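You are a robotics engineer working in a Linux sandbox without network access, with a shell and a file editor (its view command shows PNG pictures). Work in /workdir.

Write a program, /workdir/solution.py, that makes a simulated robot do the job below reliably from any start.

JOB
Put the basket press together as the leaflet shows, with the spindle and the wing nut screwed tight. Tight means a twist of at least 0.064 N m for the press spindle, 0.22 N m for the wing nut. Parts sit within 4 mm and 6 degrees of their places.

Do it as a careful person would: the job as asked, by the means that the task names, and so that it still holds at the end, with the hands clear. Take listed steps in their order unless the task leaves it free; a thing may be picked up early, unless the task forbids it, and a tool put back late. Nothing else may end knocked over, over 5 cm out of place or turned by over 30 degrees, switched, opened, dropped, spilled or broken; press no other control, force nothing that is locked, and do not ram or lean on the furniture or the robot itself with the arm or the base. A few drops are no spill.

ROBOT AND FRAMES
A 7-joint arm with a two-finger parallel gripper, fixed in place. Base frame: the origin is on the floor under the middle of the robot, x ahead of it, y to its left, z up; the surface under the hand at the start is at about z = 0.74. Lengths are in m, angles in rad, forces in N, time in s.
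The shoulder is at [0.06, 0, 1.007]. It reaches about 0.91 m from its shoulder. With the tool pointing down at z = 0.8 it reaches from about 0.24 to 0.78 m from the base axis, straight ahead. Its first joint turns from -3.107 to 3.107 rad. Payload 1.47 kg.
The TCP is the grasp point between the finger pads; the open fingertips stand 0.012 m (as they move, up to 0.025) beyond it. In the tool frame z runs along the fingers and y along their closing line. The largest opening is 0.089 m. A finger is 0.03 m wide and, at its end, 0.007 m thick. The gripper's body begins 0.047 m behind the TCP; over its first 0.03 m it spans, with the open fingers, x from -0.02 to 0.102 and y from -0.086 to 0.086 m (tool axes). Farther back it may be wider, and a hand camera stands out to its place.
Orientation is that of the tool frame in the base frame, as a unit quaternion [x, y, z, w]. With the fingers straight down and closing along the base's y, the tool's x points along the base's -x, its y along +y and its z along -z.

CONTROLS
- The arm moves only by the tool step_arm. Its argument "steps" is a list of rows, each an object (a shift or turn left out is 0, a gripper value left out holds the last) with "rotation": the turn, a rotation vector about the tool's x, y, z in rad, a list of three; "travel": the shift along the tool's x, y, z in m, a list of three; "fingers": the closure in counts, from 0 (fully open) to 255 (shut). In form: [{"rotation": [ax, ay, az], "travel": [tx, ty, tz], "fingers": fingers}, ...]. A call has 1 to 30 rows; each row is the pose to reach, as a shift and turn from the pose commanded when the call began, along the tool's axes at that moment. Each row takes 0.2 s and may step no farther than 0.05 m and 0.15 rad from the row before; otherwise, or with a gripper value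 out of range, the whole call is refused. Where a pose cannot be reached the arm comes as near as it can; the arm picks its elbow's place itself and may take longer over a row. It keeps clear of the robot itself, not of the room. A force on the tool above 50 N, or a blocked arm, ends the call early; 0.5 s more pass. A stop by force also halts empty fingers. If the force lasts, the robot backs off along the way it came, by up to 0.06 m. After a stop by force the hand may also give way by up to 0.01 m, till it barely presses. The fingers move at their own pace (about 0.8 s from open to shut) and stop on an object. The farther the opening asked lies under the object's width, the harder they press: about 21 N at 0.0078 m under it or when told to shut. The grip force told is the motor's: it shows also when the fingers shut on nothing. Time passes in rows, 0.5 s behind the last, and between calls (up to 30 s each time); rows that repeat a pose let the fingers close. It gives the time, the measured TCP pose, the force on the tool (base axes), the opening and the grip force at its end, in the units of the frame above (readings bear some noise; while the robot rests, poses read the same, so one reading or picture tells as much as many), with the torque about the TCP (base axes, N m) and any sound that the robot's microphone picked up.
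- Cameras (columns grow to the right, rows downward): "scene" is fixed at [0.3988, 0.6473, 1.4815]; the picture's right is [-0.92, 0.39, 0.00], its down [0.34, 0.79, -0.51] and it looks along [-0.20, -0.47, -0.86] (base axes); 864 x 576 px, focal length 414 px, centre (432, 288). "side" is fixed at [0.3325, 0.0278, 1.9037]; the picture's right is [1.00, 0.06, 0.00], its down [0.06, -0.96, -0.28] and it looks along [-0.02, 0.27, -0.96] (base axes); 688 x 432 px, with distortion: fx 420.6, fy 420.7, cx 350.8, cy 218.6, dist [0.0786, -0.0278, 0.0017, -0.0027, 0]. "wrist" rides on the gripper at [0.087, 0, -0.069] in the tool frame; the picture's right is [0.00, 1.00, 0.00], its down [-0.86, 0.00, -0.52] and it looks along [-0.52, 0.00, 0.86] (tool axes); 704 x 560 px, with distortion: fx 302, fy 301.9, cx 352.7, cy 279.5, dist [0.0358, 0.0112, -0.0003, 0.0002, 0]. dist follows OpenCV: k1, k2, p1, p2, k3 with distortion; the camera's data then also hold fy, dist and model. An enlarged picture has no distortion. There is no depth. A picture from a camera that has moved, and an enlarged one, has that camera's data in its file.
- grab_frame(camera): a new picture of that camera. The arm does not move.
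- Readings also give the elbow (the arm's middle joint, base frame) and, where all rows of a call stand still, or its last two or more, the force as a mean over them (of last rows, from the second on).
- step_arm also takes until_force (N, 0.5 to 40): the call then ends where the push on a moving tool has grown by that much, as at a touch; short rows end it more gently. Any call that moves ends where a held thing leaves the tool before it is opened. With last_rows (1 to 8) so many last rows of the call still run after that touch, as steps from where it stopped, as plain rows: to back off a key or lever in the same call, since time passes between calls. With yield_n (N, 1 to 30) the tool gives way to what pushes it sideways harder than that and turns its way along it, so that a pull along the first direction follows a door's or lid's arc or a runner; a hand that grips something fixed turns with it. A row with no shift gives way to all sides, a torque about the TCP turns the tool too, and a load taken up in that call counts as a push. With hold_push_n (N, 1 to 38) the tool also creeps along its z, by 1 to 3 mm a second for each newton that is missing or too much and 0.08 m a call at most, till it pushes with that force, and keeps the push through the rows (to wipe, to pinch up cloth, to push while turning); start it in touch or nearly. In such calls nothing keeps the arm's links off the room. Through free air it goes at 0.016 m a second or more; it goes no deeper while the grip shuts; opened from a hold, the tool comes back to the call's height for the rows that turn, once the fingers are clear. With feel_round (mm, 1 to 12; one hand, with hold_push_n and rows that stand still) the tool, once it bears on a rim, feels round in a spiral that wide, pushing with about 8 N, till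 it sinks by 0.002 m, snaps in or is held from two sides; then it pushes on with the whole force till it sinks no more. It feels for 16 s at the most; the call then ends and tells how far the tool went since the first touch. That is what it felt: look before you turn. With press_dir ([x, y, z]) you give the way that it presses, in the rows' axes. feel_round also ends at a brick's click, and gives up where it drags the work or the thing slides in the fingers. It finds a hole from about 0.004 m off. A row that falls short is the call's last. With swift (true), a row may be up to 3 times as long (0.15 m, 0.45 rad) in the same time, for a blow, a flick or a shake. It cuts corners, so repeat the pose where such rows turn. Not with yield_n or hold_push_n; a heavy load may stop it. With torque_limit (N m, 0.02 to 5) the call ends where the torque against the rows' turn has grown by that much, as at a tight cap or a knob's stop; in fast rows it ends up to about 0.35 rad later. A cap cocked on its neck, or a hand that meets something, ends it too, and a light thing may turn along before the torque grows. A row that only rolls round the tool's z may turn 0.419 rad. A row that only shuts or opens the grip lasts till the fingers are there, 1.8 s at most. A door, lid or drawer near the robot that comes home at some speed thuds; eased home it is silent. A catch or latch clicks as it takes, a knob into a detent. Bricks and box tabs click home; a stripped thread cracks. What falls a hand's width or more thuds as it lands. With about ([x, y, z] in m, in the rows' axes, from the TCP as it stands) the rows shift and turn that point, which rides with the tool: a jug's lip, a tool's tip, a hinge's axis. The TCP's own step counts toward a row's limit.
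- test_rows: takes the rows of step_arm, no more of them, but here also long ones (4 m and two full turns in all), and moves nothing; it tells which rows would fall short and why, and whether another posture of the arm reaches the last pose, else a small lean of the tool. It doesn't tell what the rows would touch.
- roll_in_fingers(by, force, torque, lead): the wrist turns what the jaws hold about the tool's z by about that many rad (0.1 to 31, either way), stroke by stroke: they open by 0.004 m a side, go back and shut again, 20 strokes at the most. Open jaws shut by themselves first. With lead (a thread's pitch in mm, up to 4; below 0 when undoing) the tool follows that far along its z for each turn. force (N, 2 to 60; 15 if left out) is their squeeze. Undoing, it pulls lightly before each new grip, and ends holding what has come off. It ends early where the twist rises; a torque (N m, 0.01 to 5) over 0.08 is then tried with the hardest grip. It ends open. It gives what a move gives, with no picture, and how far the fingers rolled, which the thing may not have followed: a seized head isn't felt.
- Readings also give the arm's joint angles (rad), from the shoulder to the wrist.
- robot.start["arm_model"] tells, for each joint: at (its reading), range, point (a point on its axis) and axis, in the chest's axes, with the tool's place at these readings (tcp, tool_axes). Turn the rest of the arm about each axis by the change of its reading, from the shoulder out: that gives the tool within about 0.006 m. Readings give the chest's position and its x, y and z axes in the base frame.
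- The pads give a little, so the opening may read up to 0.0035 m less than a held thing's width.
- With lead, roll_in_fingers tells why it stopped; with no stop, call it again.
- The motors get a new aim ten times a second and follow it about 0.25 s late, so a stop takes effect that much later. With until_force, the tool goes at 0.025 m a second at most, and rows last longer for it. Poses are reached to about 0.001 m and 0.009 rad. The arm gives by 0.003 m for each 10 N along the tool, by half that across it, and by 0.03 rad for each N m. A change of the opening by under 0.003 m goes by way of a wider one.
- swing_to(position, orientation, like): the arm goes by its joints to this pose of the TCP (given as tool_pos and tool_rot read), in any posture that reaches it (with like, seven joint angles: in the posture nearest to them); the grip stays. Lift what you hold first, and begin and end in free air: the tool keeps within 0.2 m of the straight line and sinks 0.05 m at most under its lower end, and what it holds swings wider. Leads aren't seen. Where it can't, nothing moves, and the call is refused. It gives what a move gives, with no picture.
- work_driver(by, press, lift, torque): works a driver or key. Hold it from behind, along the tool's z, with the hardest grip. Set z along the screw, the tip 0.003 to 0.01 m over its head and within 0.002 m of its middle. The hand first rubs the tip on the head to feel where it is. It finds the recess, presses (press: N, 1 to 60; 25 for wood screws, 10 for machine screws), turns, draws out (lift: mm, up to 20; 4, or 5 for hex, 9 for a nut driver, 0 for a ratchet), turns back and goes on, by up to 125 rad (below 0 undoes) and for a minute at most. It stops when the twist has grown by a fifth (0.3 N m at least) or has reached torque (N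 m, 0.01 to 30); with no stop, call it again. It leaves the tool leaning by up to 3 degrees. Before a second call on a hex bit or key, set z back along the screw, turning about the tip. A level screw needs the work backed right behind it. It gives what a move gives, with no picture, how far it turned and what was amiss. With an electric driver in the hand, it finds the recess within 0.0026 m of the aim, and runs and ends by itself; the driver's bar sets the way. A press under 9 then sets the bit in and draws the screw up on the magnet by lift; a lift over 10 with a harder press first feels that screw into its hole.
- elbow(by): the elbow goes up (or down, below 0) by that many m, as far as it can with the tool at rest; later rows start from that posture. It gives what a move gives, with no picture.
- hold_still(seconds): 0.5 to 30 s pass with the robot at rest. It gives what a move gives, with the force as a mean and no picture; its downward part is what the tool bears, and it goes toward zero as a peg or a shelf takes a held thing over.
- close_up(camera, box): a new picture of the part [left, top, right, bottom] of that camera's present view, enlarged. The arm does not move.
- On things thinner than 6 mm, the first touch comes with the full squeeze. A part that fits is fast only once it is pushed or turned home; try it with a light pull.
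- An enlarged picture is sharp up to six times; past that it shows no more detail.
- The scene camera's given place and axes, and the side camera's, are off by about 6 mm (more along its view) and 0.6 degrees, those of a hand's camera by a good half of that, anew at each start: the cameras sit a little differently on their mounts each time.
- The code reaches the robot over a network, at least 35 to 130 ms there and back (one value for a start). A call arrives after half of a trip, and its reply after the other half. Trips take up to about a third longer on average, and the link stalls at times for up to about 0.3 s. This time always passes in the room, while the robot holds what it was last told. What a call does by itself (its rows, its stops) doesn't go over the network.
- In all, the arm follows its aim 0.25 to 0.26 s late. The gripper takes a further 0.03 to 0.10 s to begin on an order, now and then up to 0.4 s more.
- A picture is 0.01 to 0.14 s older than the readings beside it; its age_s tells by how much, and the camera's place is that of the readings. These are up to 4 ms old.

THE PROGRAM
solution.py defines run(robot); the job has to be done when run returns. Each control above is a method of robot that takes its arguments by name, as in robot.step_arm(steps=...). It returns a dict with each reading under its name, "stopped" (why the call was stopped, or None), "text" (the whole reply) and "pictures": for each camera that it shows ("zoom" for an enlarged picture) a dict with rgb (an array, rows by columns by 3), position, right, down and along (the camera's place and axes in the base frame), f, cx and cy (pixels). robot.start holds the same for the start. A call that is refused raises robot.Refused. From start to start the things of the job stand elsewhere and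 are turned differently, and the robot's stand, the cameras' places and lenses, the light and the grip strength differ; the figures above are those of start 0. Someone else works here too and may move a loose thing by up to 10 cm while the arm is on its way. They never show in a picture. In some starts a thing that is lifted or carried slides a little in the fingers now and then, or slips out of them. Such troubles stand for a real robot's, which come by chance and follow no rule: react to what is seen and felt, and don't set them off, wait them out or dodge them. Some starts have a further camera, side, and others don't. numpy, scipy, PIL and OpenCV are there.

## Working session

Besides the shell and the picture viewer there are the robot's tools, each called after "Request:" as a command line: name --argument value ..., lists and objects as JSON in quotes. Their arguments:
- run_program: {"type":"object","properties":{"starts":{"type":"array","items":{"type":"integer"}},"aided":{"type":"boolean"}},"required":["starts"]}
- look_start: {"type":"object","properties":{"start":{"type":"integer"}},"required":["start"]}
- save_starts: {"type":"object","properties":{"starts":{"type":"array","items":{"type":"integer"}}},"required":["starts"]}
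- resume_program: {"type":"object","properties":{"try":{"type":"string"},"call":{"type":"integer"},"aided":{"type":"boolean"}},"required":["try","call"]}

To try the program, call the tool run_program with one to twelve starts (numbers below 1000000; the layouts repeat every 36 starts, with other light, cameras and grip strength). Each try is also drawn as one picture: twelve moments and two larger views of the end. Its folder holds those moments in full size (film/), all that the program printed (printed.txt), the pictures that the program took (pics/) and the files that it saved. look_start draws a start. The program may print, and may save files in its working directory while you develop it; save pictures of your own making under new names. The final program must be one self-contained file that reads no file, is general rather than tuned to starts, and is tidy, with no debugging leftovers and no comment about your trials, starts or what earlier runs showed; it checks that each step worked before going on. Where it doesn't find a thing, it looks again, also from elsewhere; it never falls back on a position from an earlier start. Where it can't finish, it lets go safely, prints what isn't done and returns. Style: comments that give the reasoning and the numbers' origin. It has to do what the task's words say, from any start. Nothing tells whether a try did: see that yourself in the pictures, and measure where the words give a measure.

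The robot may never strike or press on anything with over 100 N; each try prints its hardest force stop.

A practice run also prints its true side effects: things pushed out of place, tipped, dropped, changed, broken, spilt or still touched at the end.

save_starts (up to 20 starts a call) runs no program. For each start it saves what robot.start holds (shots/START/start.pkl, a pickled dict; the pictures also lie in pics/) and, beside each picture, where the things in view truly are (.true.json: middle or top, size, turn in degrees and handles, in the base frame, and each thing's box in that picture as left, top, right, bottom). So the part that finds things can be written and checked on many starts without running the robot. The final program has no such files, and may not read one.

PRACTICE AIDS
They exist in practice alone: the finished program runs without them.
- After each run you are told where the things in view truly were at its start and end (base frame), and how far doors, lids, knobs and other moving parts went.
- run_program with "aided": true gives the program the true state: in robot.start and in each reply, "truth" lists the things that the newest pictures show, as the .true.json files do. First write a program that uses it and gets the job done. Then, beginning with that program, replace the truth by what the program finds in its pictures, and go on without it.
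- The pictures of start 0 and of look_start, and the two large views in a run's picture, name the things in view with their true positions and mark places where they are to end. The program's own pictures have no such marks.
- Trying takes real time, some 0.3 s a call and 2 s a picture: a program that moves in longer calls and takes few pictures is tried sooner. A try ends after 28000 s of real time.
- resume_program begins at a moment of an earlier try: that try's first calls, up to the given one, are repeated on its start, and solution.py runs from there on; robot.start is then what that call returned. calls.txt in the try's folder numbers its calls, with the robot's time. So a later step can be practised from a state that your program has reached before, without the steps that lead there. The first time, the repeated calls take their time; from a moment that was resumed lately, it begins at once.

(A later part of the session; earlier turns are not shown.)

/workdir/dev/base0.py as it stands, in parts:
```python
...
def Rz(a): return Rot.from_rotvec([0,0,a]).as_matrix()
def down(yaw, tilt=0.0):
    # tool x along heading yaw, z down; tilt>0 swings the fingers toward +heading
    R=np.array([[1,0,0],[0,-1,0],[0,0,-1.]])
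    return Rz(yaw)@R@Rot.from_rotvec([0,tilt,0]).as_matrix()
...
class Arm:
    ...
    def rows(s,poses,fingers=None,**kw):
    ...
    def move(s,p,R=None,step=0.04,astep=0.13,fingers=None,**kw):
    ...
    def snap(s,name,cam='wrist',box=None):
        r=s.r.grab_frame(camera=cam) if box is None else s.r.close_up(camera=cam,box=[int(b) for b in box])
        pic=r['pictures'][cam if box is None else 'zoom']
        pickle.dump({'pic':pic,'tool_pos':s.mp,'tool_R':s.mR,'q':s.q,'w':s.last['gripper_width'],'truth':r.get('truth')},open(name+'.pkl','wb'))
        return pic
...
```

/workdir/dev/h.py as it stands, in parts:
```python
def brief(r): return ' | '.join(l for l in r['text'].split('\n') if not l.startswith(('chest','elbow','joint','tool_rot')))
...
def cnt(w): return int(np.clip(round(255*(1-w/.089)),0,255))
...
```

```bash
cd /workdir; ls -la . dev runs runs/008_start23; cat dev/base0.py; cat dev/kin0.py; cat dev/h.py; cat dev/e4.py
```

```text
.:
total 40
drwxr-xr-x  7 agent agent  4096 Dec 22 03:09 .
drwxr-xr-x 22 root  root   4096 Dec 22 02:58 ..
drwxr-xr-x  2 agent agent  4096 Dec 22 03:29 dev
drwxr-xr-x  2 agent agent  4096 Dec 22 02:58 pics
drwxr-xr-x  9 agent agent  4096 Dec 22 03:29 runs
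drwxr-xr-x 38 agent agent  4096 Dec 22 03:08 shots
-rw-r--r--  1 agent agent 11132 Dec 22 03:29 solution.py
drwxr-xr-x  3 agent agent  4096 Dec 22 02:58 start0

dev:
total 10908
drwxr-xr-x 2 agent agent    4096 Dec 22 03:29 .
drwxr-xr-x 7 agent agent    4096 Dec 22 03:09 ..
-rw-r--r-- 1 agent agent  775065 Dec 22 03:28 a.jpg
-rw-r--r-- 1 agent agent  673006 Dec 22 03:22 b.jpg
-rw-r--r-- 1 agent agent    2965 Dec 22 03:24 base0.py
-rw-r--r-- 1 agent agent  312032 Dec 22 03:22 c.jpg
-rw-r--r-- 1 agent agent     521 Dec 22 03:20 cal23.pkl
-rw-r--r-- 1 agent agent  407309 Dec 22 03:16 d.jpg
-rw-r--r-- 1 agent agent  228565 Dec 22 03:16 e.jpg
-rw-r--r-- 1 agent agent    1411 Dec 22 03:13 e1.py
-rw-r--r-- 1 agent agent    2693 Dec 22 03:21 e2.py
-rw-r--r-- 1 agent agent     680 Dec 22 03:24 e3.py
-rw-r--r-- 1 agent agent    1040 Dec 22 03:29 e4.py
-rw-r--r-- 1 agent agent    4585 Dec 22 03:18 fit0.py
-rw-r--r-- 1 agent agent    1232 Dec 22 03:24 h.py
-rw-r--r-- 1 agent agent    1310 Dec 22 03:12 kin0.py
-rw-r--r-- 1 agent agent      86 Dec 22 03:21 last.sh
-rw-r--r-- 1 agent agent 1712181 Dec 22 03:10 leaf.png
-rw-r--r-- 1 agent agent    2217 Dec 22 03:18 m_pan.py
-rw-r--r-- 1 agent agent    2117 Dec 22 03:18 m_rest.py
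-rw-r--r-- 1 agent agent  850181 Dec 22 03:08 m_scene0.jpg
-rw-r--r-- 1 agent agent  837969 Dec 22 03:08 m_scene1.jpg
-rw-r--r-- 1 agent agent  863401 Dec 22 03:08 m_scene2.jpg
-rw-r--r-- 1 agent agent  835157 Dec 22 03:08 m_scene3.jpg
-rw-r--r-- 1 agent agent  738185 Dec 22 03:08 m_side0.jpg
-rw-r--r-- 1 agent agent  747359 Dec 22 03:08 m_side1.jpg
-rw-r--r-- 1 agent agent  745261 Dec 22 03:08 m_side2.jpg
-rw-r--r-- 1 agent agent  737945 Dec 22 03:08 m_side3.jpg
-rw-r--r-- 1 agent agent    1098 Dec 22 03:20 m_st.py
-rw-r--r-- 1 agent agent    1094 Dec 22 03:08 mont.py
-rw-r--r-- 1 agent agent     714 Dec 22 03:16 show.py
-rw-r--r-- 1 agent agent  289150 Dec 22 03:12 top23.jpg
-rw-r--r-- 1 agent agent  310105 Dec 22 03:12 top29.jpg

runs:
total 36
drwxr-xr-x 9 agent agent 4096 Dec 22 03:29 .
drwxr-xr-x 7 agent agent 4096 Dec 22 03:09 ..
drwxr-xr-x 3 agent agent 4096 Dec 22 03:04 002_start1
drwxr-xr-x 4 agent agent 4096 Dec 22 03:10 004_start7
drwxr-xr-x 4 agent agent 4096 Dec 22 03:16 005_start23
drwxr-xr-x 4 agent agent 4096 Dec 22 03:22 006_start23
drwxr-xr-x 4 agent agent 4096 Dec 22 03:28 007_start23
drwxr-xr-x 4 agent agent 4096 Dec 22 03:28 007_start59
drwxr-xr-x 4 agent agent 4096 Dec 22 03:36 008_start23

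runs/008_start23:
total 17068
drwxr-xr-x 4 agent agent    4096 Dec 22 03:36 .
drwxr-xr-x 9 agent agent    4096 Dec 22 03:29 ..
-rw-r--r-- 1 agent agent 1189876 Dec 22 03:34 b1_after.pkl
-rw-r--r-- 1 agent agent 1189876 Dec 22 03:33 b1_held.pkl
-rw-r--r-- 1 agent agent 1189876 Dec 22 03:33 b1_pre.pkl
-rw-r--r-- 1 agent agent 1189876 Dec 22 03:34 b2.pkl
-rw-r--r-- 1 agent agent 1189876 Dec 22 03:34 b2_after.pkl
-rw-r--r-- 1 agent agent 1189876 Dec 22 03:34 b2_held.pkl
-rw-r--r-- 1 agent agent 1189876 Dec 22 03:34 b2_pre.pkl
-rw-r--r-- 1 agent agent    2879 Jan  1  1970 calls.txt
drwxr-xr-x 2 agent agent    4096 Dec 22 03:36 film
-rw-r--r-- 1 agent agent 1944827 Jan  1  1970 film.png
-rw-r--r-- 1 agent agent 1189876 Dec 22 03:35 n_held.pkl
-rw-r--r-- 1 agent agent 1189876 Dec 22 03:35 n_pre.pkl
drwxr-xr-x 2 agent agent    4096 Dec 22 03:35 pics
-rw-r--r-- 1 agent agent    3409 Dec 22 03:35 printed.txt
-rw-r--r-- 1 agent agent   11132 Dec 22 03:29 solution.py
-rw-r--r-- 1 agent agent 1189876 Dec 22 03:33 top.pkl
-rw-r--r-- 1 agent agent 1189876 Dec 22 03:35 w_after.pkl
-rw-r--r-- 1 agent agent 1189876 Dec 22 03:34 w_held.pkl
-rw-r--r-- 1 agent agent 1189876 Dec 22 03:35 w_pre.pkl
import numpy as np, time, cv2, pickle, json
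from scipy.spatial.transform import Rotation as Rot, Slerp
def Rz(a): return Rot.from_rotvec([0,0,a]).as_matrix()
def down(yaw, tilt=0.0):
    # tool x along heading yaw, z down; tilt>0 swings the fingers toward +heading
    R=np.array([[1,0,0],[0,-1,0],[0,0,-1.]])
    return Rz(yaw)@R@Rot.from_rotvec([0,tilt,0]).as_matrix()
CAM=np.array([0.087,0,-0.069]); CAL=np.array([-0.517,0,0.856])
class Arm:
    def __init__(s,robot):
        s.r=robot; s.take(robot.start); s.p=s.mp.copy(); s.R=s.mR.copy(); s.log=[]
    def take(s,r):
        s.last=r; s.mp=np.array(r['tool_pos']); s.mR=Rot.from_quat(r['tool_rot']).as_matrix(); s.q=np.array(r['joint angles'])
    def rows(s,poses,fingers=None,**kw):
        st=[]
        for p,R in poses:
            d={'travel':(s.R.T@(p-s.p)).tolist(),'rotation':Rot.from_matrix(s.R.T@R).as_rotvec().tolist()}
            if fingers is not None: d['fingers']=fingers
            st.append(d)
        r=s.r.step_arm(steps=st,**kw); s.take(r)
        if r['stopped'] or 'short' in r['text']:
            s.p=s.mp.copy(); s.R=s.mR.copy()
        else: s.p,s.R=np.array(poses[-1][0],float),poses[-1][1]
        return r
    def move(s,p,R=None,step=0.04,astep=0.13,fingers=None,**kw):
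        p=np.array(p,float); R=s.R if R is None else R
        rv=Rot.from_matrix(R@s.R.T).as_rotvec(); p0,R0=s.p.copy(),s.R.copy()
        n=max(1,int(np.ceil(max(np.linalg.norm(p-p0)/step,np.linalg.norm(rv)/astep))))
        P=[(p0+(p-p0)*k/n,Rot.from_rotvec(rv*k/n).as_matrix()@R0) for k in range(1,n+1)]
        for i in range(0,n,20):
            r=s.rows(P[i:i+20],fingers,**kw)
            if r['stopped']: break
        return r
    def swing(s,p,R,like=None):
        kw={} if like is None else {'like':list(like)}
        r=s.r.swing_to(position=list(map(float,p)),orientation=Rot.from_matrix(R).as_quat().tolist(),**kw); s.take(r); s.p=np.array(p,float); s.R=R
        return r
    def err(s): return np.round((s.mp-s.p)*1000,1),np.round(Rot.from_matrix(s.mR@s.R.T).as_rotvec()*1000,1)
    def snap(s,name,cam='wrist',box=None):
        r=s.r.grab_frame(camera=cam) if box is None else s.r.close_up(camera=cam,box=[int(b) for b in box])
        pic=r['pictures'][cam if box is None else 'zoom']
        pickle.dump({'pic':pic,'tool_pos':s.mp,'tool_R':s.mR,'q':s.q,'w':s.last['gripper_width'],'truth':r.get('truth')},open(name+'.pkl','wb'))
        return pic
    def zoom_on(s,name,pt,rad,ref):
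        d=np.array(pt)-ref['position']; z=d@ref['along']; u=ref['cx']+ref['f']*(d@ref['right'])/z; v=ref['cy']+ref['f']*(d@ref['down'])/z; h=ref['f']*rad/z
        return s.snap(name,box=[max(0,u-h),max(0,v-h),min(704,u+h),min(560,v+h)])
    def campose(s):
        return {'position':s.mp+s.mR@CAM,'right':s.mR[:,1],'along':s.mR@CAL,'down':s.mR@np.array([-.856,0,-.517]),'f':302,'cx':352,'cy':280}
def viewpose(pt,dist,yaw,tilt):
    R=down(yaw,tilt); c=np.array(pt)-dist*(R@CAL); return c-R@CAM,R
import numpy as np
from scipy.spatial.transform import Rotation as Rot
class Kin:
    def __init__(s,start):
        m=start['arm_model']; s.at=np.array(m['at']); s.rng=np.array(m['range']); c=np.array(start['chest position'])
        s.pt=np.array(m['point'])+c; s.ax=np.array(m['axis']); s.ax/=np.linalg.norm(s.ax,axis=1)[:,None]
        s.tcp=np.array(m['tcp'])+c; s.R0=np.array(m['tool_axes']).T
    def fk(s,q):
        R=np.eye(3); t=np.zeros(3); P=[];A=[]
        Rs=Rot.from_rotvec(s.ax*(q-s.at)[:,None]).as_matrix()
        for i in range(7):
            P.append(R@s.pt[i]+t); A.append(R@s.ax[i])
            t=t+R@(s.pt[i]-Rs[i]@s.pt[i]); R=R@Rs[i]
        return R@s.tcp+t,R@s.R0,np.array(P),np.array(A)
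    def ik(s,p,R,q=None):
        if q is None:
            h=np.arctan2(p[1],p[0]-.06); y=np.arctan2(R[1,0],R[0,0])
            q=np.array([h,0.3,0,1.5,0,1.2,(h-y+np.pi)%(2*np.pi)-np.pi])
        q=q.copy()
        for it in range(100):
            x,M,P,A=s.fk(q); e=np.r_[p-x,0.2*Rot.from_matrix(R@M.T).as_rotvec()]
            if np.linalg.norm(e)<1e-5: break
            J=np.vstack([np.cross(A,x-P).T,0.2*A.T])
            dq=J.T@np.linalg.solve(J@J.T+1e-4*np.eye(6),e); dq*=min(1,0.3/np.abs(dq).max())
            q=np.clip(q+dq,s.rng[:,0],s.rng[:,1])
        return q,np.linalg.norm(e)
def brief(r): return ' | '.join(l for l in r['text'].split('\n') if not l.startswith(('chest','elbow','joint','tool_rot')))
def settle(a,p,R,n=3,tol=.0005):
    for i in range(n):
        if np.linalg.norm((p-a.mp)[:2])<tol: break
        a.rows([(a.p+(p-a.mp)*.8,a.R)])
def cnt(w): return int(np.clip(round(255*(1-w/.089)),0,255))
FULL=[0,0,704,560]; MID=[200,150,500,450]
def pick(a,name,xy,z,yaw,w,safe=.99,tilt=0):
    R=down(yaw,tilt); a.move([*a.p[:2],max(a.p[2],safe)]); a.move([*xy,max(a.p[2],safe)],R,fingers=cnt(w)); a.move([*xy,z+.02]); a.move([*xy,z],step=.01); settle(a,np.r_[xy,z],R)
    r=a.rows([(a.p,a.R)],fingers=255); print(name,'grip',brief(r)); off=a.mp-np.r_[xy,z]
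    a.move([*xy,z+.05],step=.015); print(name,'lift',brief(a.r.hold_still(seconds=1.5))); a.snap(name+'_held',box=FULL)
    return off
def put(a,name,xy,z,depth,yaw,w,safe=.99,f=4):
    R=down(yaw); a.move([*a.p[:2],max(a.p[2],safe)]); a.move([*xy,max(a.p[2],safe)],R); a.move([*xy,z],step=.02); settle(a,np.r_[xy,z],R); a.snap(name+'_pre',box=FULL)
    r=a.move(a.p+[0,0,-depth],step=.005,until_force=f); print(name,'down',brief(r))
    if w: r=a.rows([(a.p,a.R)],fingers=cnt(w)); a.move(a.p+[0,0,.06],step=.02); a.snap(name+'_after',box=FULL)
def run(robot):
    a=Arm(robot)
    pan=np.array([.4992,.0474])
    a.move(a.p+[0,0,.06],down(0)); a.snap('top',box=MID)
    o=pick(a,'b1',[.5624,-.2228],.744+.0223,0,.075,safe=1.02)
    put(a,'b1',pan+o[:2],.965+.0263+.004,.1,0,.065,safe=1.02)
    pt=np.array([.725,-.004,.762]); p,R=viewpose(pt,.3,0,np.radians(31)); a.move([*a.p[:2],1.05]); a.move([*p[:2],1.05],R); pic=a.zoom_on('b2',pt,.04,a.campose())
    im=pic['rgb'].astype(int); m=(im[...,0]-im[...,2]>45); v,u=np.nonzero(m); v=View(pic),np.array([u.mean(),v.mean()]); v[0].setcal(np.array([.64,-1.07,5,-2.55,-11.06,9.35])/1000); b=v[0].onz(v[1],.762); print(b)
    o=pick(a,'b2',b[:2],.744+.0223,0,.075,safe=1.02)
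    put(a,'b2',pan+o[:2],.965+.0263+.004,.08,0,.065,safe=1.02)
    o=pick(a,'w',[.4194,-.1453],.743+.024,0,.06,safe=1.02)
    put(a,'w',pan+o[:2],.965+.027+.004,.05,0,.055,safe=1.02)
    yaw=np.arctan2(.0069,.0862)
    o=pick(a,'n',[.5086,-.1332],.746+.0247,yaw,.05,safe=1.02)
    put(a,'n',pan+o[:2],.965+.0307+.004,.02,yaw,0,safe=1.02)
    print(a.last['text'])
```

```bash
cd /workdir; cat dev/fit0.py; cat dev/m_pan.py; cat dev/show.py; cat dev/last.sh; cat runs/008_start23/printed.txt | cut -c1-400 | tail -40
```

```text
import numpy as np, cv2, pickle
from scipy.spatial.transform import Rotation as Rot
from scipy.ndimage import map_coordinates
np.set_printoptions(precision=4,suppress=True,linewidth=160)
def Rz(a): return Rot.from_rotvec([0,0,a]).as_matrix()
class View:
    def __init__(s,pic):
        s.rgb=pic['rgb']; U,_,Vt=np.linalg.svd(np.array([pic['right'],pic['down'],pic['along']]).T); s.R0=U@Vt; s.c0=np.array(pic['position'])
        s.f,s.cx,s.cy=pic['f'],pic['cx']-.5,pic['cy']-.5
        s.im=cv2.GaussianBlur(s.rgb.astype('f4'),(0,0),0.8); s.setcal(np.zeros(6))
    def setcal(s,k): s.c=s.c0+s.R0@k[:3]; s.R=s.R0@Rot.from_rotvec(k[3:6]).as_matrix(); s.fs=1+(k[6] if len(k)>6 else 0)
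    def proj(s,P):
        d=(np.asarray(P)-s.c)@s.R; return d[...,:2]/d[...,2:]*s.f*s.fs+[s.cx,s.cy]
    def ray(s,uv):
        uv=np.asarray(uv,float); d=np.concatenate([(uv-[s.cx,s.cy])/s.f/s.fs,np.ones(uv.shape[:-1]+(1,))],-1)@s.R.T; return d/np.linalg.norm(d,axis=-1,keepdims=True)
    def onz(s,uv,z):
        d=s.ray(uv); return s.c+d*((z-s.c[2])/d[...,2:])
    def onplane(s,uv,p,n):
        d=s.ray(uv); return s.c+d*(((p-s.c)@n)/(d@n))[...,None]
def load(d,n): return View(pickle.load(open(f'/workdir/runs/{d}/{n}.pkl','rb'))['pic'])
def tri(vs,uvs):
    A=np.zeros((3,3));b=np.zeros(3)
    for v,uv in zip(vs,uvs):
        d=v.ray(uv); M=np.eye(3)-np.outer(d,d); A+=M; b+=M@v.c
    return np.linalg.solve(A,b)
def circle(r,z,n=60):
    a=np.arange(n)*2*np.pi/n; return np.c_[r*np.cos(a),r*np.sin(a),np.full(n,z)],np.c_[-np.sin(a),np.cos(a),0*a]
def seg(a,b,n=5):
    a,b=np.array(a,float),np.array(b,float); t=(np.arange(n)+1)/(n+1); return a+t[:,None]*(b-a),np.tile((b-a)/np.linalg.norm(b-a),(n,1))
def cat(L): return np.vstack([l[0] for l in L]),np.vstack([l[1] for l in L])
def rect(cx,cy,a,b,z,n=4):
    c=[(cx-a,cy-b,z),(cx+a,cy-b,z),(cx+a,cy+b,z),(cx-a,cy+b,z)]; return cat([seg(c[i],c[(i+1)%4],n) for i in range(4)])
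def measure(v,P,T,w,kind=None):
    uv=v.proj(P); t=v.proj(P+1e-4*T)-uv; t/=np.linalg.norm(t,axis=1)[:,None]+1e-12; n=np.c_[-t[:,1],t[:,0]]
    s=np.arange(-w-1,w+1.01,.5); X=uv[:,None]+s[None,:,None]*n[:,None]
    prof=sum(cv2.remap(v.im,(X[...,0]+k*t[:,None,0]).astype('f4'),(X[...,1]+k*t[:,None,1]).astype('f4'),1) for k in(-1.5,0,1.5))/3
    g=np.linalg.norm(prof[:,2:]-prof[:,:-2],axis=2); s=s[1:-1]
    if kind is not None:
        from scipy.ndimage import gaussian_filter1d as gf
        L=prof.sum(2); rid=np.maximum(0,gf(L,1.5,axis=1)-gf(L,4,axis=1))[:,1:-1]; d=(L[:,2:]-L[:,:-2])/1.7
        g=np.where(kind[:,None]==2,rid,g); g=np.where(abs(kind[:,None])==1,np.maximum(0,d*kind[:,None]),g)
    pk=(g[:,1:-1]>=g[:,2:])&(g[:,1:-1]>=g[:,:-2]); sc=g[:,1:-1]*pk*np.exp(-.5*(s[1:-1]/w)**2); i=sc.argmax(1)+1; r=np.arange(len(P))
    a,b,c=g[r,i-1],g[r,i],g[r,i+1]; off=s[i]+.5*np.clip(.5*(a-c)/(a-2*b+c-1e-9),-1,1)
    h,wd=v.im.shape[:2]; ok=(sc.max(1)>3)&(uv>2).all(1)&(uv[:,0]<wd-3)&(uv[:,1]<h-3)
    return uv+off[:,None]*n,n,ok
def fit(views,model,x,free,ws=(8,5,3,2,2,1.5),cal=None,verbose=True):
    """model(x,view)->P,T,vis in world; x dict"""
    x=dict(x)
    def setc(x):
        k=np.array([x.get('k%d'%i,0) for i in range(7)])
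        for v in views: v.setcal(k)
    for w in ws:
      for rep in range(2):
        setc(x); M=[]
        for v in views:
            P,T,vis,*kd=model(x,v); q,n,ok=measure(v,P,T,w,*kd); M.append((q,n,ok&vis))
        def res(x):
            setc(x); return np.concatenate([((v.proj(model(x,v)[0])-q)*n).sum(1)[ok] for v,(q,n,ok) in zip(views,M)])
        r0=res(x); J=np.array([(res({**x,k:x.get(k,0)+1e-6})-r0)/1e-6 for k in free]).T
        d=np.zeros(len(free))
        for _ in range(6):
            r=r0+J@d; W=1/(1+(r/(w*.3))**2); H=J.T@(J*W[:,None])+np.eye(len(free))*1e3; d=-np.linalg.solve(H,J.T@(W*r0))
        for k,dd in zip(free,d): x[k]=x.get(k,0)+dd
    r=res(x)
    if verbose:
        sd=np.sqrt(np.diag(np.linalg.inv(H)))*1.48*np.median(abs(r))
        print('n',len(r),'med',np.median(abs(r)),[round(float(np.median(abs(a))),2) for a in np.split(r,np.cumsum([m[2].sum() for m in M])[:-1])]); print({k:(round(float(x[k])*1000,2),round(float(e)*1000,2)) for k,e in zip(free,sd)})
    return x
def draw(views,model,x,out,scale=1.5,cols=2):
    from show import tile
    ims=[]
    for v in views:
        im=cv2.resize(v.rgb[:,:,::-1],None,fx=scale,fy=scale,interpolation=cv2.INTER_CUBIC); P,T,vis,*_=model(x,v)
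        for u,o in zip((v.proj(P)+.5)*scale-.5,vis):
            if o: cv2.circle(im,tuple((u*16).round().astype(int)),16,(0,255,0),-1,16,4)
        ims.append(im)
    tile(ims,out,cols)
from fit0 import *
V=[load('005_start23',f'pan{i}') for i in range(4)]
def model(x,v):
    L=[]
    for k in range(12):
        R=Rz(k*np.pi/6); P,T=rect(x['rs'],0,x['b'],x['a'],x['zs']); L.append((P@R.T,T@R.T))
    L+=[circle(x['ro'],x['zr'],120),circle(x['ri'],x['zr'],120),circle(x['rh'],x['zf'],24)]
    P,T=cat(L); R=Rz(x['yaw']); kind=np.zeros(len(P)); kind[:192]=2
    return P@R.T+[x['x'],x['y'],0],T@R.T,np.ones(len(P),bool),kind
x=dict(x=.4989,y=.047,yaw=-2.858,rs=.0627,a=.0133,b=.0075,zs=.807,zr=.799,ro=.1,ri=.096,rh=.008,zf=.784,k0=.0007,k1=-.0009,k2=.0059,k3=-.0018,k4=-.01125,k5=.00985)
x=fit(V,model,x,list(x),ws=(5,3,2,2,1.5,1.5))
y=fit(V,model,x,list(x)+['k6'],ws=(2,1.5,1.5))
x['ro']=.1
x=fit(V,model,x,[k for k in x if k!='ro'],ws=(2,1.5,1.5))
pickle.dump(x,open('cal23.pkl','wb'))
k=np.array([x['k%d'%i] for i in range(6)])
def rectify(name,centre,hw,z0,z1,res=.0001,top=None,yaw=0,d='005_start23'):
    v=load(d,name); v.setcal(k); c=np.r_[centre[:2],0]
    if top is None:
        n=v.c-c; n[2]=0; n/=np.linalg.norm(n); e=np.cross([0,0,1],n)
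        if yaw: e=np.array([np.cos(yaw),np.sin(yaw),0])
        A,B=np.meshgrid(np.arange(-hw,hw,res),np.arange(z1,z0,-res)); P=c+A[...,None]*e+B[...,None]*[0,0,1]
    else:
        A,B=np.meshgrid(np.arange(-hw,hw,res),np.arange(z1,z0,-res)); P=c+A[...,None]*Rz(yaw)[:,0]+B[...,None]*Rz(yaw)[:,1]+[0,0,top]
    uv=v.proj(P).astype('f4'); im=cv2.remap(v.rgb,uv[...,0],uv[...,1],cv2.INTER_CUBIC)[:,:,::-1].copy(); ov=im.copy()
    for a in np.arange(np.ceil(-hw*200),hw*200):
        u=int(round((a/200+hw)/res)); cv2.line(ov,(u,0),(u,9999),(0,255,0),1)
        if a%2==0: cv2.putText(im,'%d'%(a*5),(u+2,12),0,.4,(0,255,255),1)
    for b in np.arange(np.ceil(z0*200),z1*200):
        u=int(round((z1-b/200)/res)); cv2.line(ov,(0,u),(9999,u),(0,255,0),1)
        if b%2==0: cv2.putText(im,'%d'%(b*5),(0,u-2),0,.4,(0,255,255),1)
    return cv2.addWeighted(im,.75,ov,.25,0)
if __name__=='__main__':
    from show import tile
    c=np.array([x['x'],x['y']]); R=Rz(x['yaw'])[:2,:2]
    tile([rectify('pan0',c+R@[.062,0],.025,-.025,.025,.00006,top=x['zs'],yaw=x['yaw']),rectify('pan0',c+R@[-.062,0],.025,-.025,.025,.00006,top=x['zs'],yaw=x['yaw'])],'a.jpg')
import sys,pickle,cv2,numpy as np
def tile(ims,out,cols=2,size=None):
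    h=max(i.shape[0] for i in ims); w=max(i.shape[1] for i in ims)
    ims=[cv2.copyMakeBorder(i,0,h-i.shape[0],0,w-i.shape[1],0) for i in ims]
    while len(ims)%cols: ims.append(np.zeros_like(ims[0]))
    im=np.vstack([np.hstack(ims[i:i+cols]) for i in range(0,len(ims),cols)])
    if size: im=cv2.resize(im,None,fx=size,fy=size,interpolation=cv2.INTER_AREA)
    cv2.imwrite(out,im)
if __name__=='__main__':
    d,out,cols=sys.argv[1:4]; ims=[]
    for n in sys.argv[4:]:
        im=pickle.load(open(f'{d}/{n}.pkl','rb'))['pic']['rgb'][:,:,::-1].copy(); cv2.putText(im,n,(5,20),0,.6,(0,255,255),2); ims.append(im)
    tile(ims,out,int(cols))
d=$(ls -d /workdir/runs/* | tail -1); echo $d; cat $d/printed.txt | cut -c1-${1:-300}
b1 grip t: 191.5 | tool_pos: [0.5627, -0.223, 0.7664] | wrist_force: [0.0, 0.5, -0.5] | mean force: [-0.2, 0.0, -0.09] | moment: [-0.01, 0.04, 0.0] | gripper_width: 0.052 | grip_force: 23.4
b1 lift t: 194.9 | tool_pos: [0.5633, -0.222, 0.8169] | wrist_force: [-0.4, -0.8, -1.0] | mean force: [-0.1, -0.02, -0.21] | moment: [0.02, 0.01, -0.02] | gripper_width: 0.052 | grip_force: 22.9
b1 down t: 204.6 | tool_pos: [0.5004, 0.0481, 0.9173] | wrist_force: [-0.7, -0.8, 0.1] | moment: [-0.02, -0.02, 0.0] | gripper_width: 0.0515 | grip_force: 22.3 | stopped in row 17: the force on the tool changed by as much as was asked; the commanded pose now lies on the row's line, as far along as the tool got
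[ 0.7265 -0.0075  0.762 ]
b2 grip t: 219.1 | tool_pos: [0.7269, -0.0074, 0.7662] | wrist_force: [-0.9, -0.2, 0.2] | mean force: [0.1, -0.37, -0.21] | moment: [0.0, -0.02, 0.01] | gripper_width: 0.0512 | grip_force: 23.2
b2 lift t: 222.6 | tool_pos: [0.726, -0.0071, 0.8171] | wrist_force: [0.2, -0.3, -0.5] | mean force: [0.29, 0.26, -0.29] | moment: [0.01, 0.03, -0.03] | gripper_width: 0.0512 | grip_force: 23.3
b2 down t: 233.8 | tool_pos: [0.5, 0.0469, 0.9313] | wrist_force: [-1.1, -0.1, 0.8] | moment: [-0.04, -0.03, 0.02] | gripper_width: 0.0512 | grip_force: 21.9 | stopped in row 15: the force on the tool changed by as much as was asked; the commanded pose now lies on the row's line, as far along as the tool got
w grip t: 245.7 | tool_pos: [0.4191, -0.1459, 0.7667] | wrist_force: [-0.4, -0.3, 0.2] | mean force: [-0.22, -0.23, 0.08] | moment: [0.05, 0.01, 0.02] | gripper_width: 0.0378 | grip_force: 22.4
w lift t: 249.2 | tool_pos: [0.4195, -0.1444, 0.8172] | wrist_force: [-0.8, -1.2, -0.7] | mean force: [-0.21, 0.12, -0.93] | moment: [0.03, -0.02, 0.01] | gripper_width: 0.0378 | grip_force: 22.5
w down t: 259.0 | tool_pos: [0.4993, 0.0462, 0.9868] | wrist_force: [-0.2, 0.7, 0.8] | moment: [0.03, 0.04, -0.01] | gripper_width: 0.0378 | grip_force: 22.8 | stopped in row 4: the force on the tool changed by as much as was asked; the commanded pose now lies on the row's line, as far along as the tool got
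n grip t: 269.6 | tool_pos: [0.5086, -0.1329, 0.7708] | wrist_force: [-0.3, 0.7, 0.6] | mean force: [0.0, 0.34, -0.02] | moment: [0.0, -0.02, -0.01] | gripper_width: 0.0302 | grip_force: 23.5
n lift t: 273.2 | tool_pos: [0.5078, -0.1329, 0.8216] | wrist_force: [0.2, -0.8, -1.1] | mean force: [-0.12, 0.07, -1.64] | moment: [0.02, 0.02, -0.01] | gripper_width: 0.0302 | grip_force: 23.7
n down t: 280.0 | tool_pos: [0.4985, 0.0477, 0.9842] | wrist_force: [0.2, -0.2, -2.6] | moment: [0.01, -0.02, -0.03] | gripper_width: 0.0302 | grip_force: 22.9 | stopped in row 5: the force on the tool changed by as much as was asked; the commanded pose now lies on the row's line, as far along as the tool got
t: 280.0
tool_pos: [0.4985, 0.0477, 0.9842]
tool_rot: [0.999, 0.04, 0.001, 0.0]
wrist_force: [0.2, -0.2, -2.6]
moment: [0.01, -0.02, -0.03]
gripper_width: 0.0302
grip_force: 22.9
joint angles: [0.052, -0.106, 0.054, 2.108, 0.005, 1.136, 0.024]
elbow: [0.0815, 0.0048, 1.3015]
joints allow a turn about the tool's z of: [2.967, -2.967]
chest position: [0.0, -0.0, 1.0068]
chest axes: [[1.0, 0.0, -0.0001], [0.0, 1.0, 0.0], [0.0001, 0.0, 1.0]]
stopped in row 5: the force on the tool changed by as much as was asked; the commanded pose now lies on the row's line, as far along as the tool got
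```

```bash
cd /workdir; python3 dev/show.py runs/008_start23 dev/a.jpg 3 b1_pre w_held w_pre w_after n_held n_pre
```

```text
(no output)
```

View /workdir/dev/a.jpg

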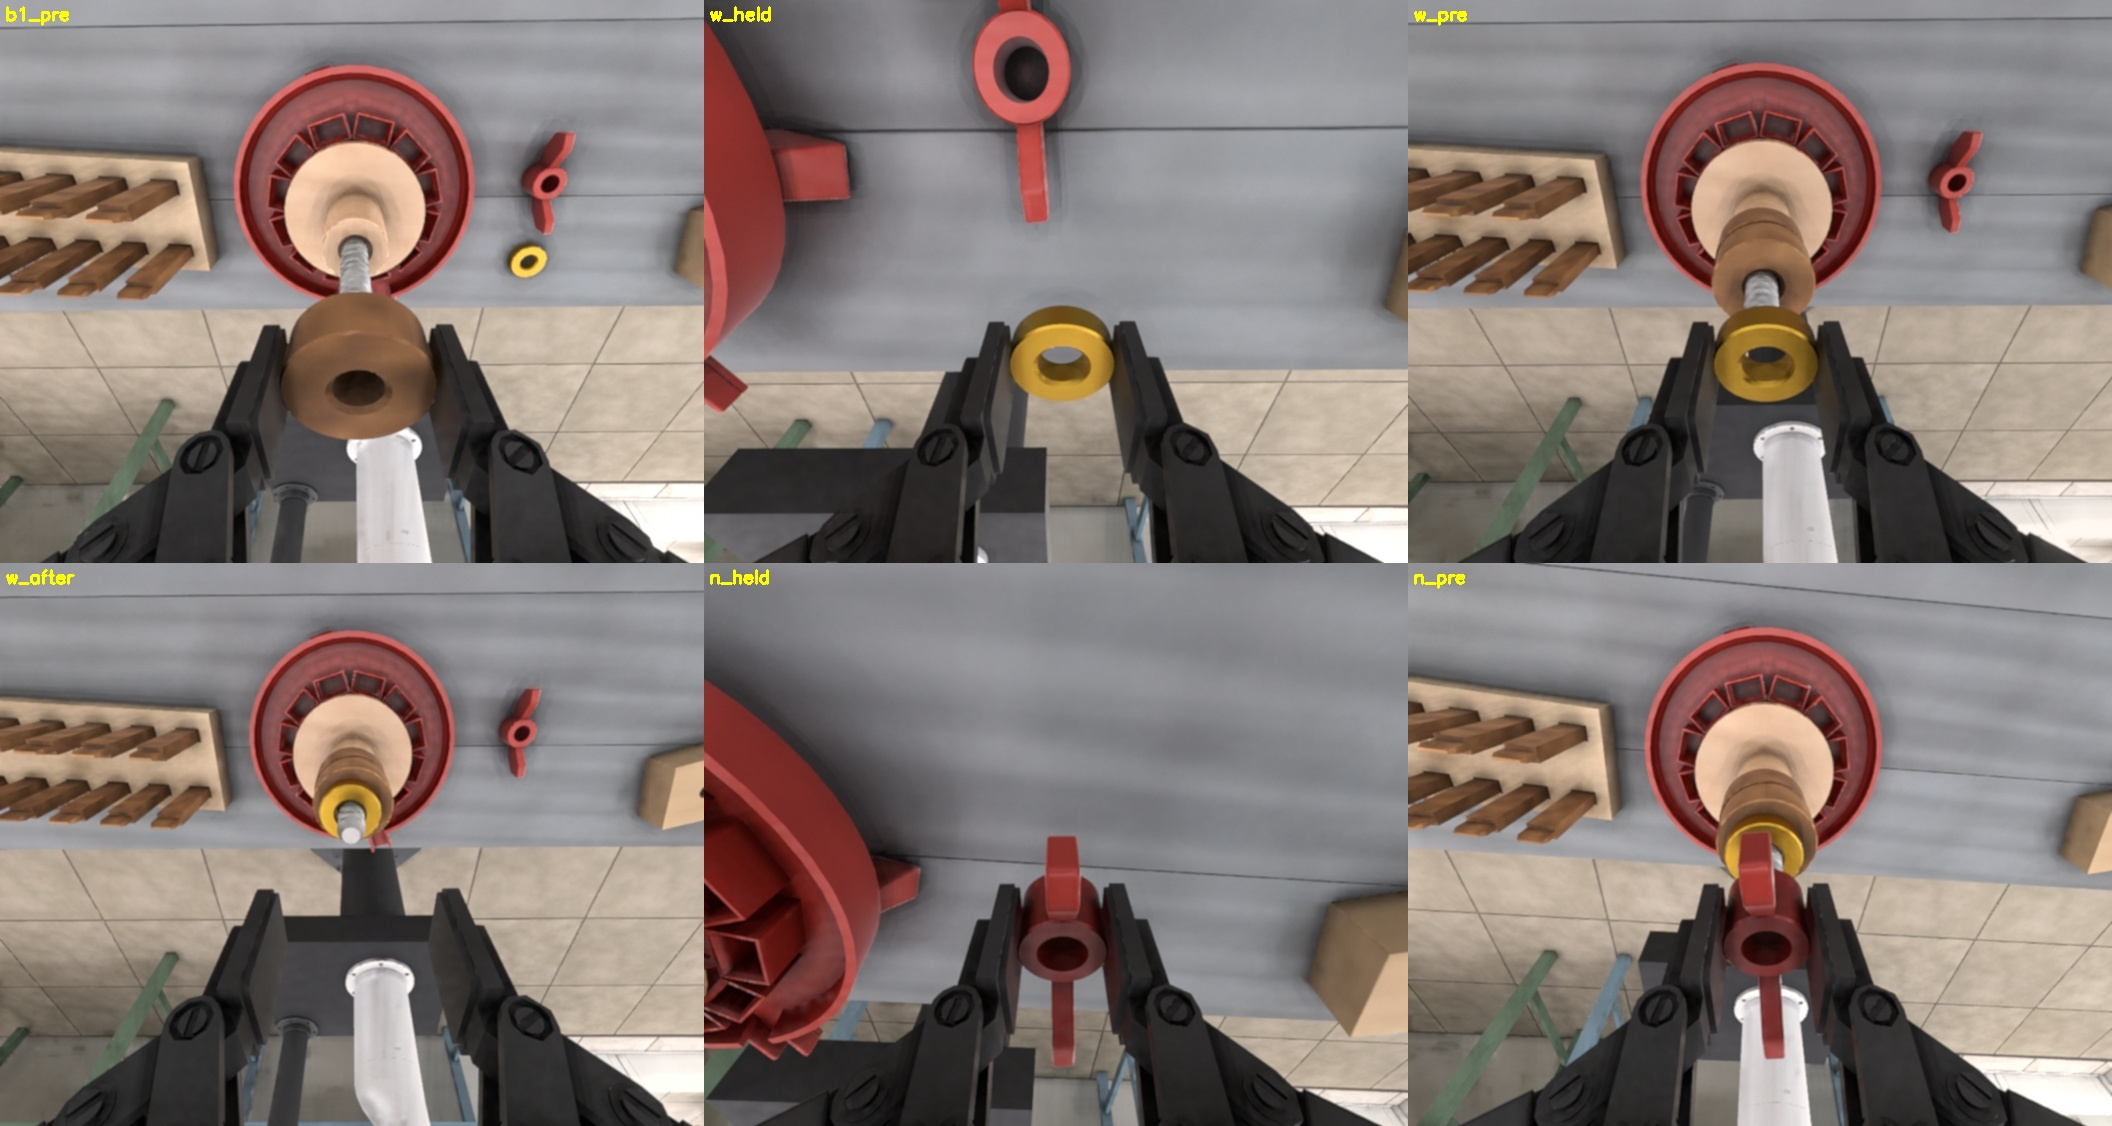

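View /workdir/runs/008_start23/film.png

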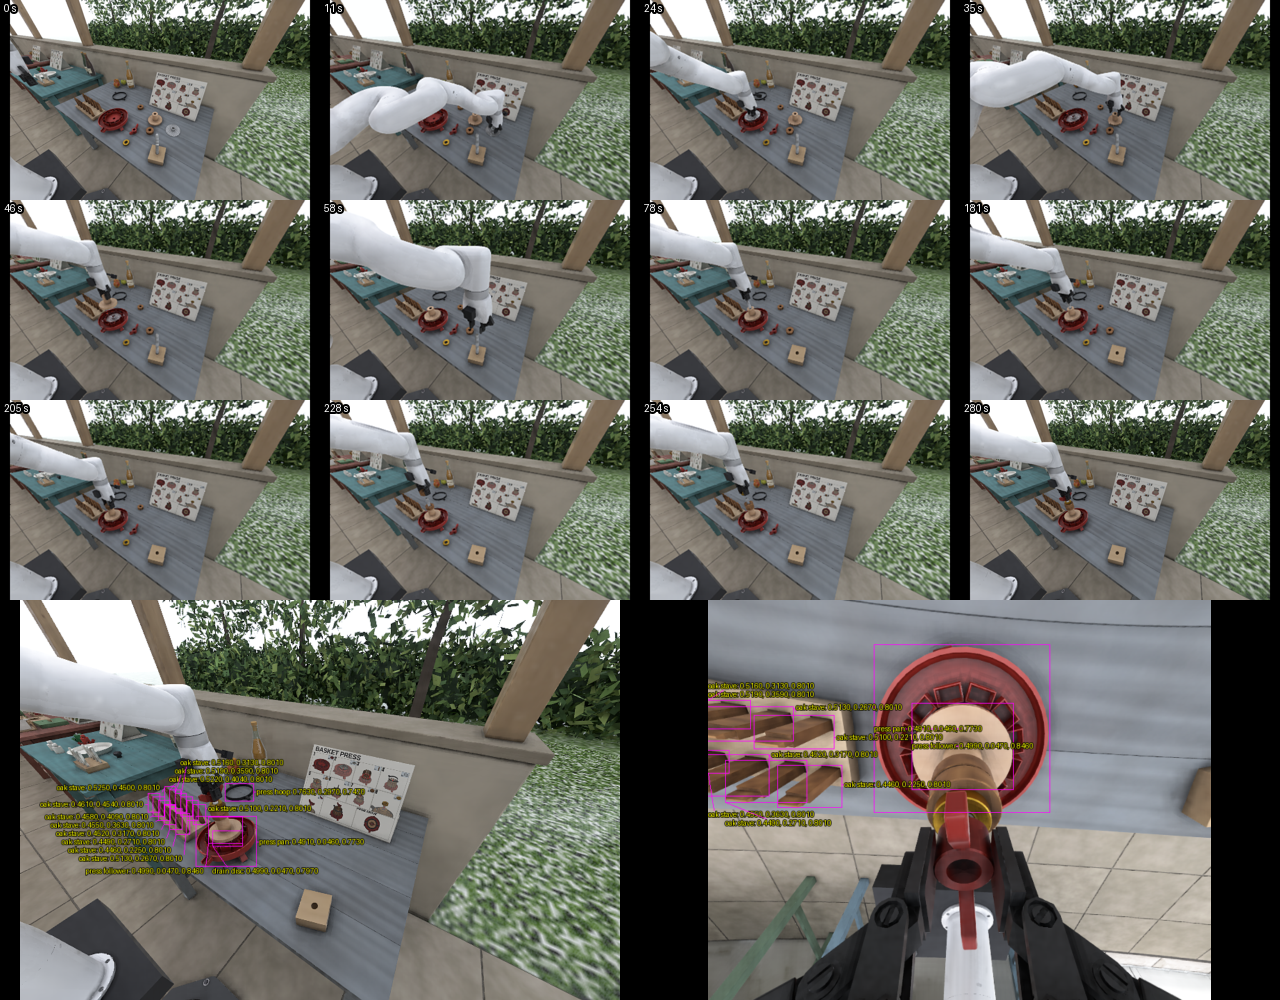

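```bash
cd /workdir; cat > dev/e5.py <<'EOF'
def roll(a,ang,dz=0,step=.14,**kw):
    n=int(np.ceil(abs(ang)/step)); P=[(a.p+[0,0,dz*k/n],a.R@Rz(ang*k/n)) for k in range(1,n+1)]
    return a.rows(P,**kw)
def run(robot):
    a=Arm(robot); a.snap('n0',box=MID)
    c=a.mp.copy(); a.R=down(np.arctan2(a.mR[1,0],a.mR[0,0]))
    r=roll(a,np.pi/2,-.00075,torque_limit=.15); print(0,brief(r),a.q[6])
    for i in range(13):
        z=a.p[2]
        a.rows([(a.p,a.R)],fingers=cnt(.05)); 
        P=[(a.p+[0,0,.04],a.R)]; a.rows(P); roll(a,-np.pi,step=.41); 
        if i in (0,5): a.snap('up%d'%i,box=MID)
        a.move(a.p+[0,0,-.04],step=.02); r=a.rows([(a.p,a.R)],fingers=255); print(i,'grip',brief(r))
        R0=a.mR.copy()
        r=roll(a,np.pi,-.0015,torque_limit=.15); print(i,'turn',brief(r),a.q[6])
        if r['stopped']: break
    print(r['text'])
    a.snap('n1',box=MID)
    for t in (.2,.3,.35):
        r=roll(a,.6,0,step=.03,torque_limit=t); print(t,brief(r),a.q[6]); print(brief(a.r.hold_still(seconds=1)))
    a.snap('n2',box=MID)
EOF
cat dev/base0.py dev/kin0.py dev/h.py dev/e5.py > solution.py; tail -3 runs/008_start23/calls.txt
```

```text
142 278.2 s step_arm
143 278.2 s close_up
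144 280.0 s step_arm
```

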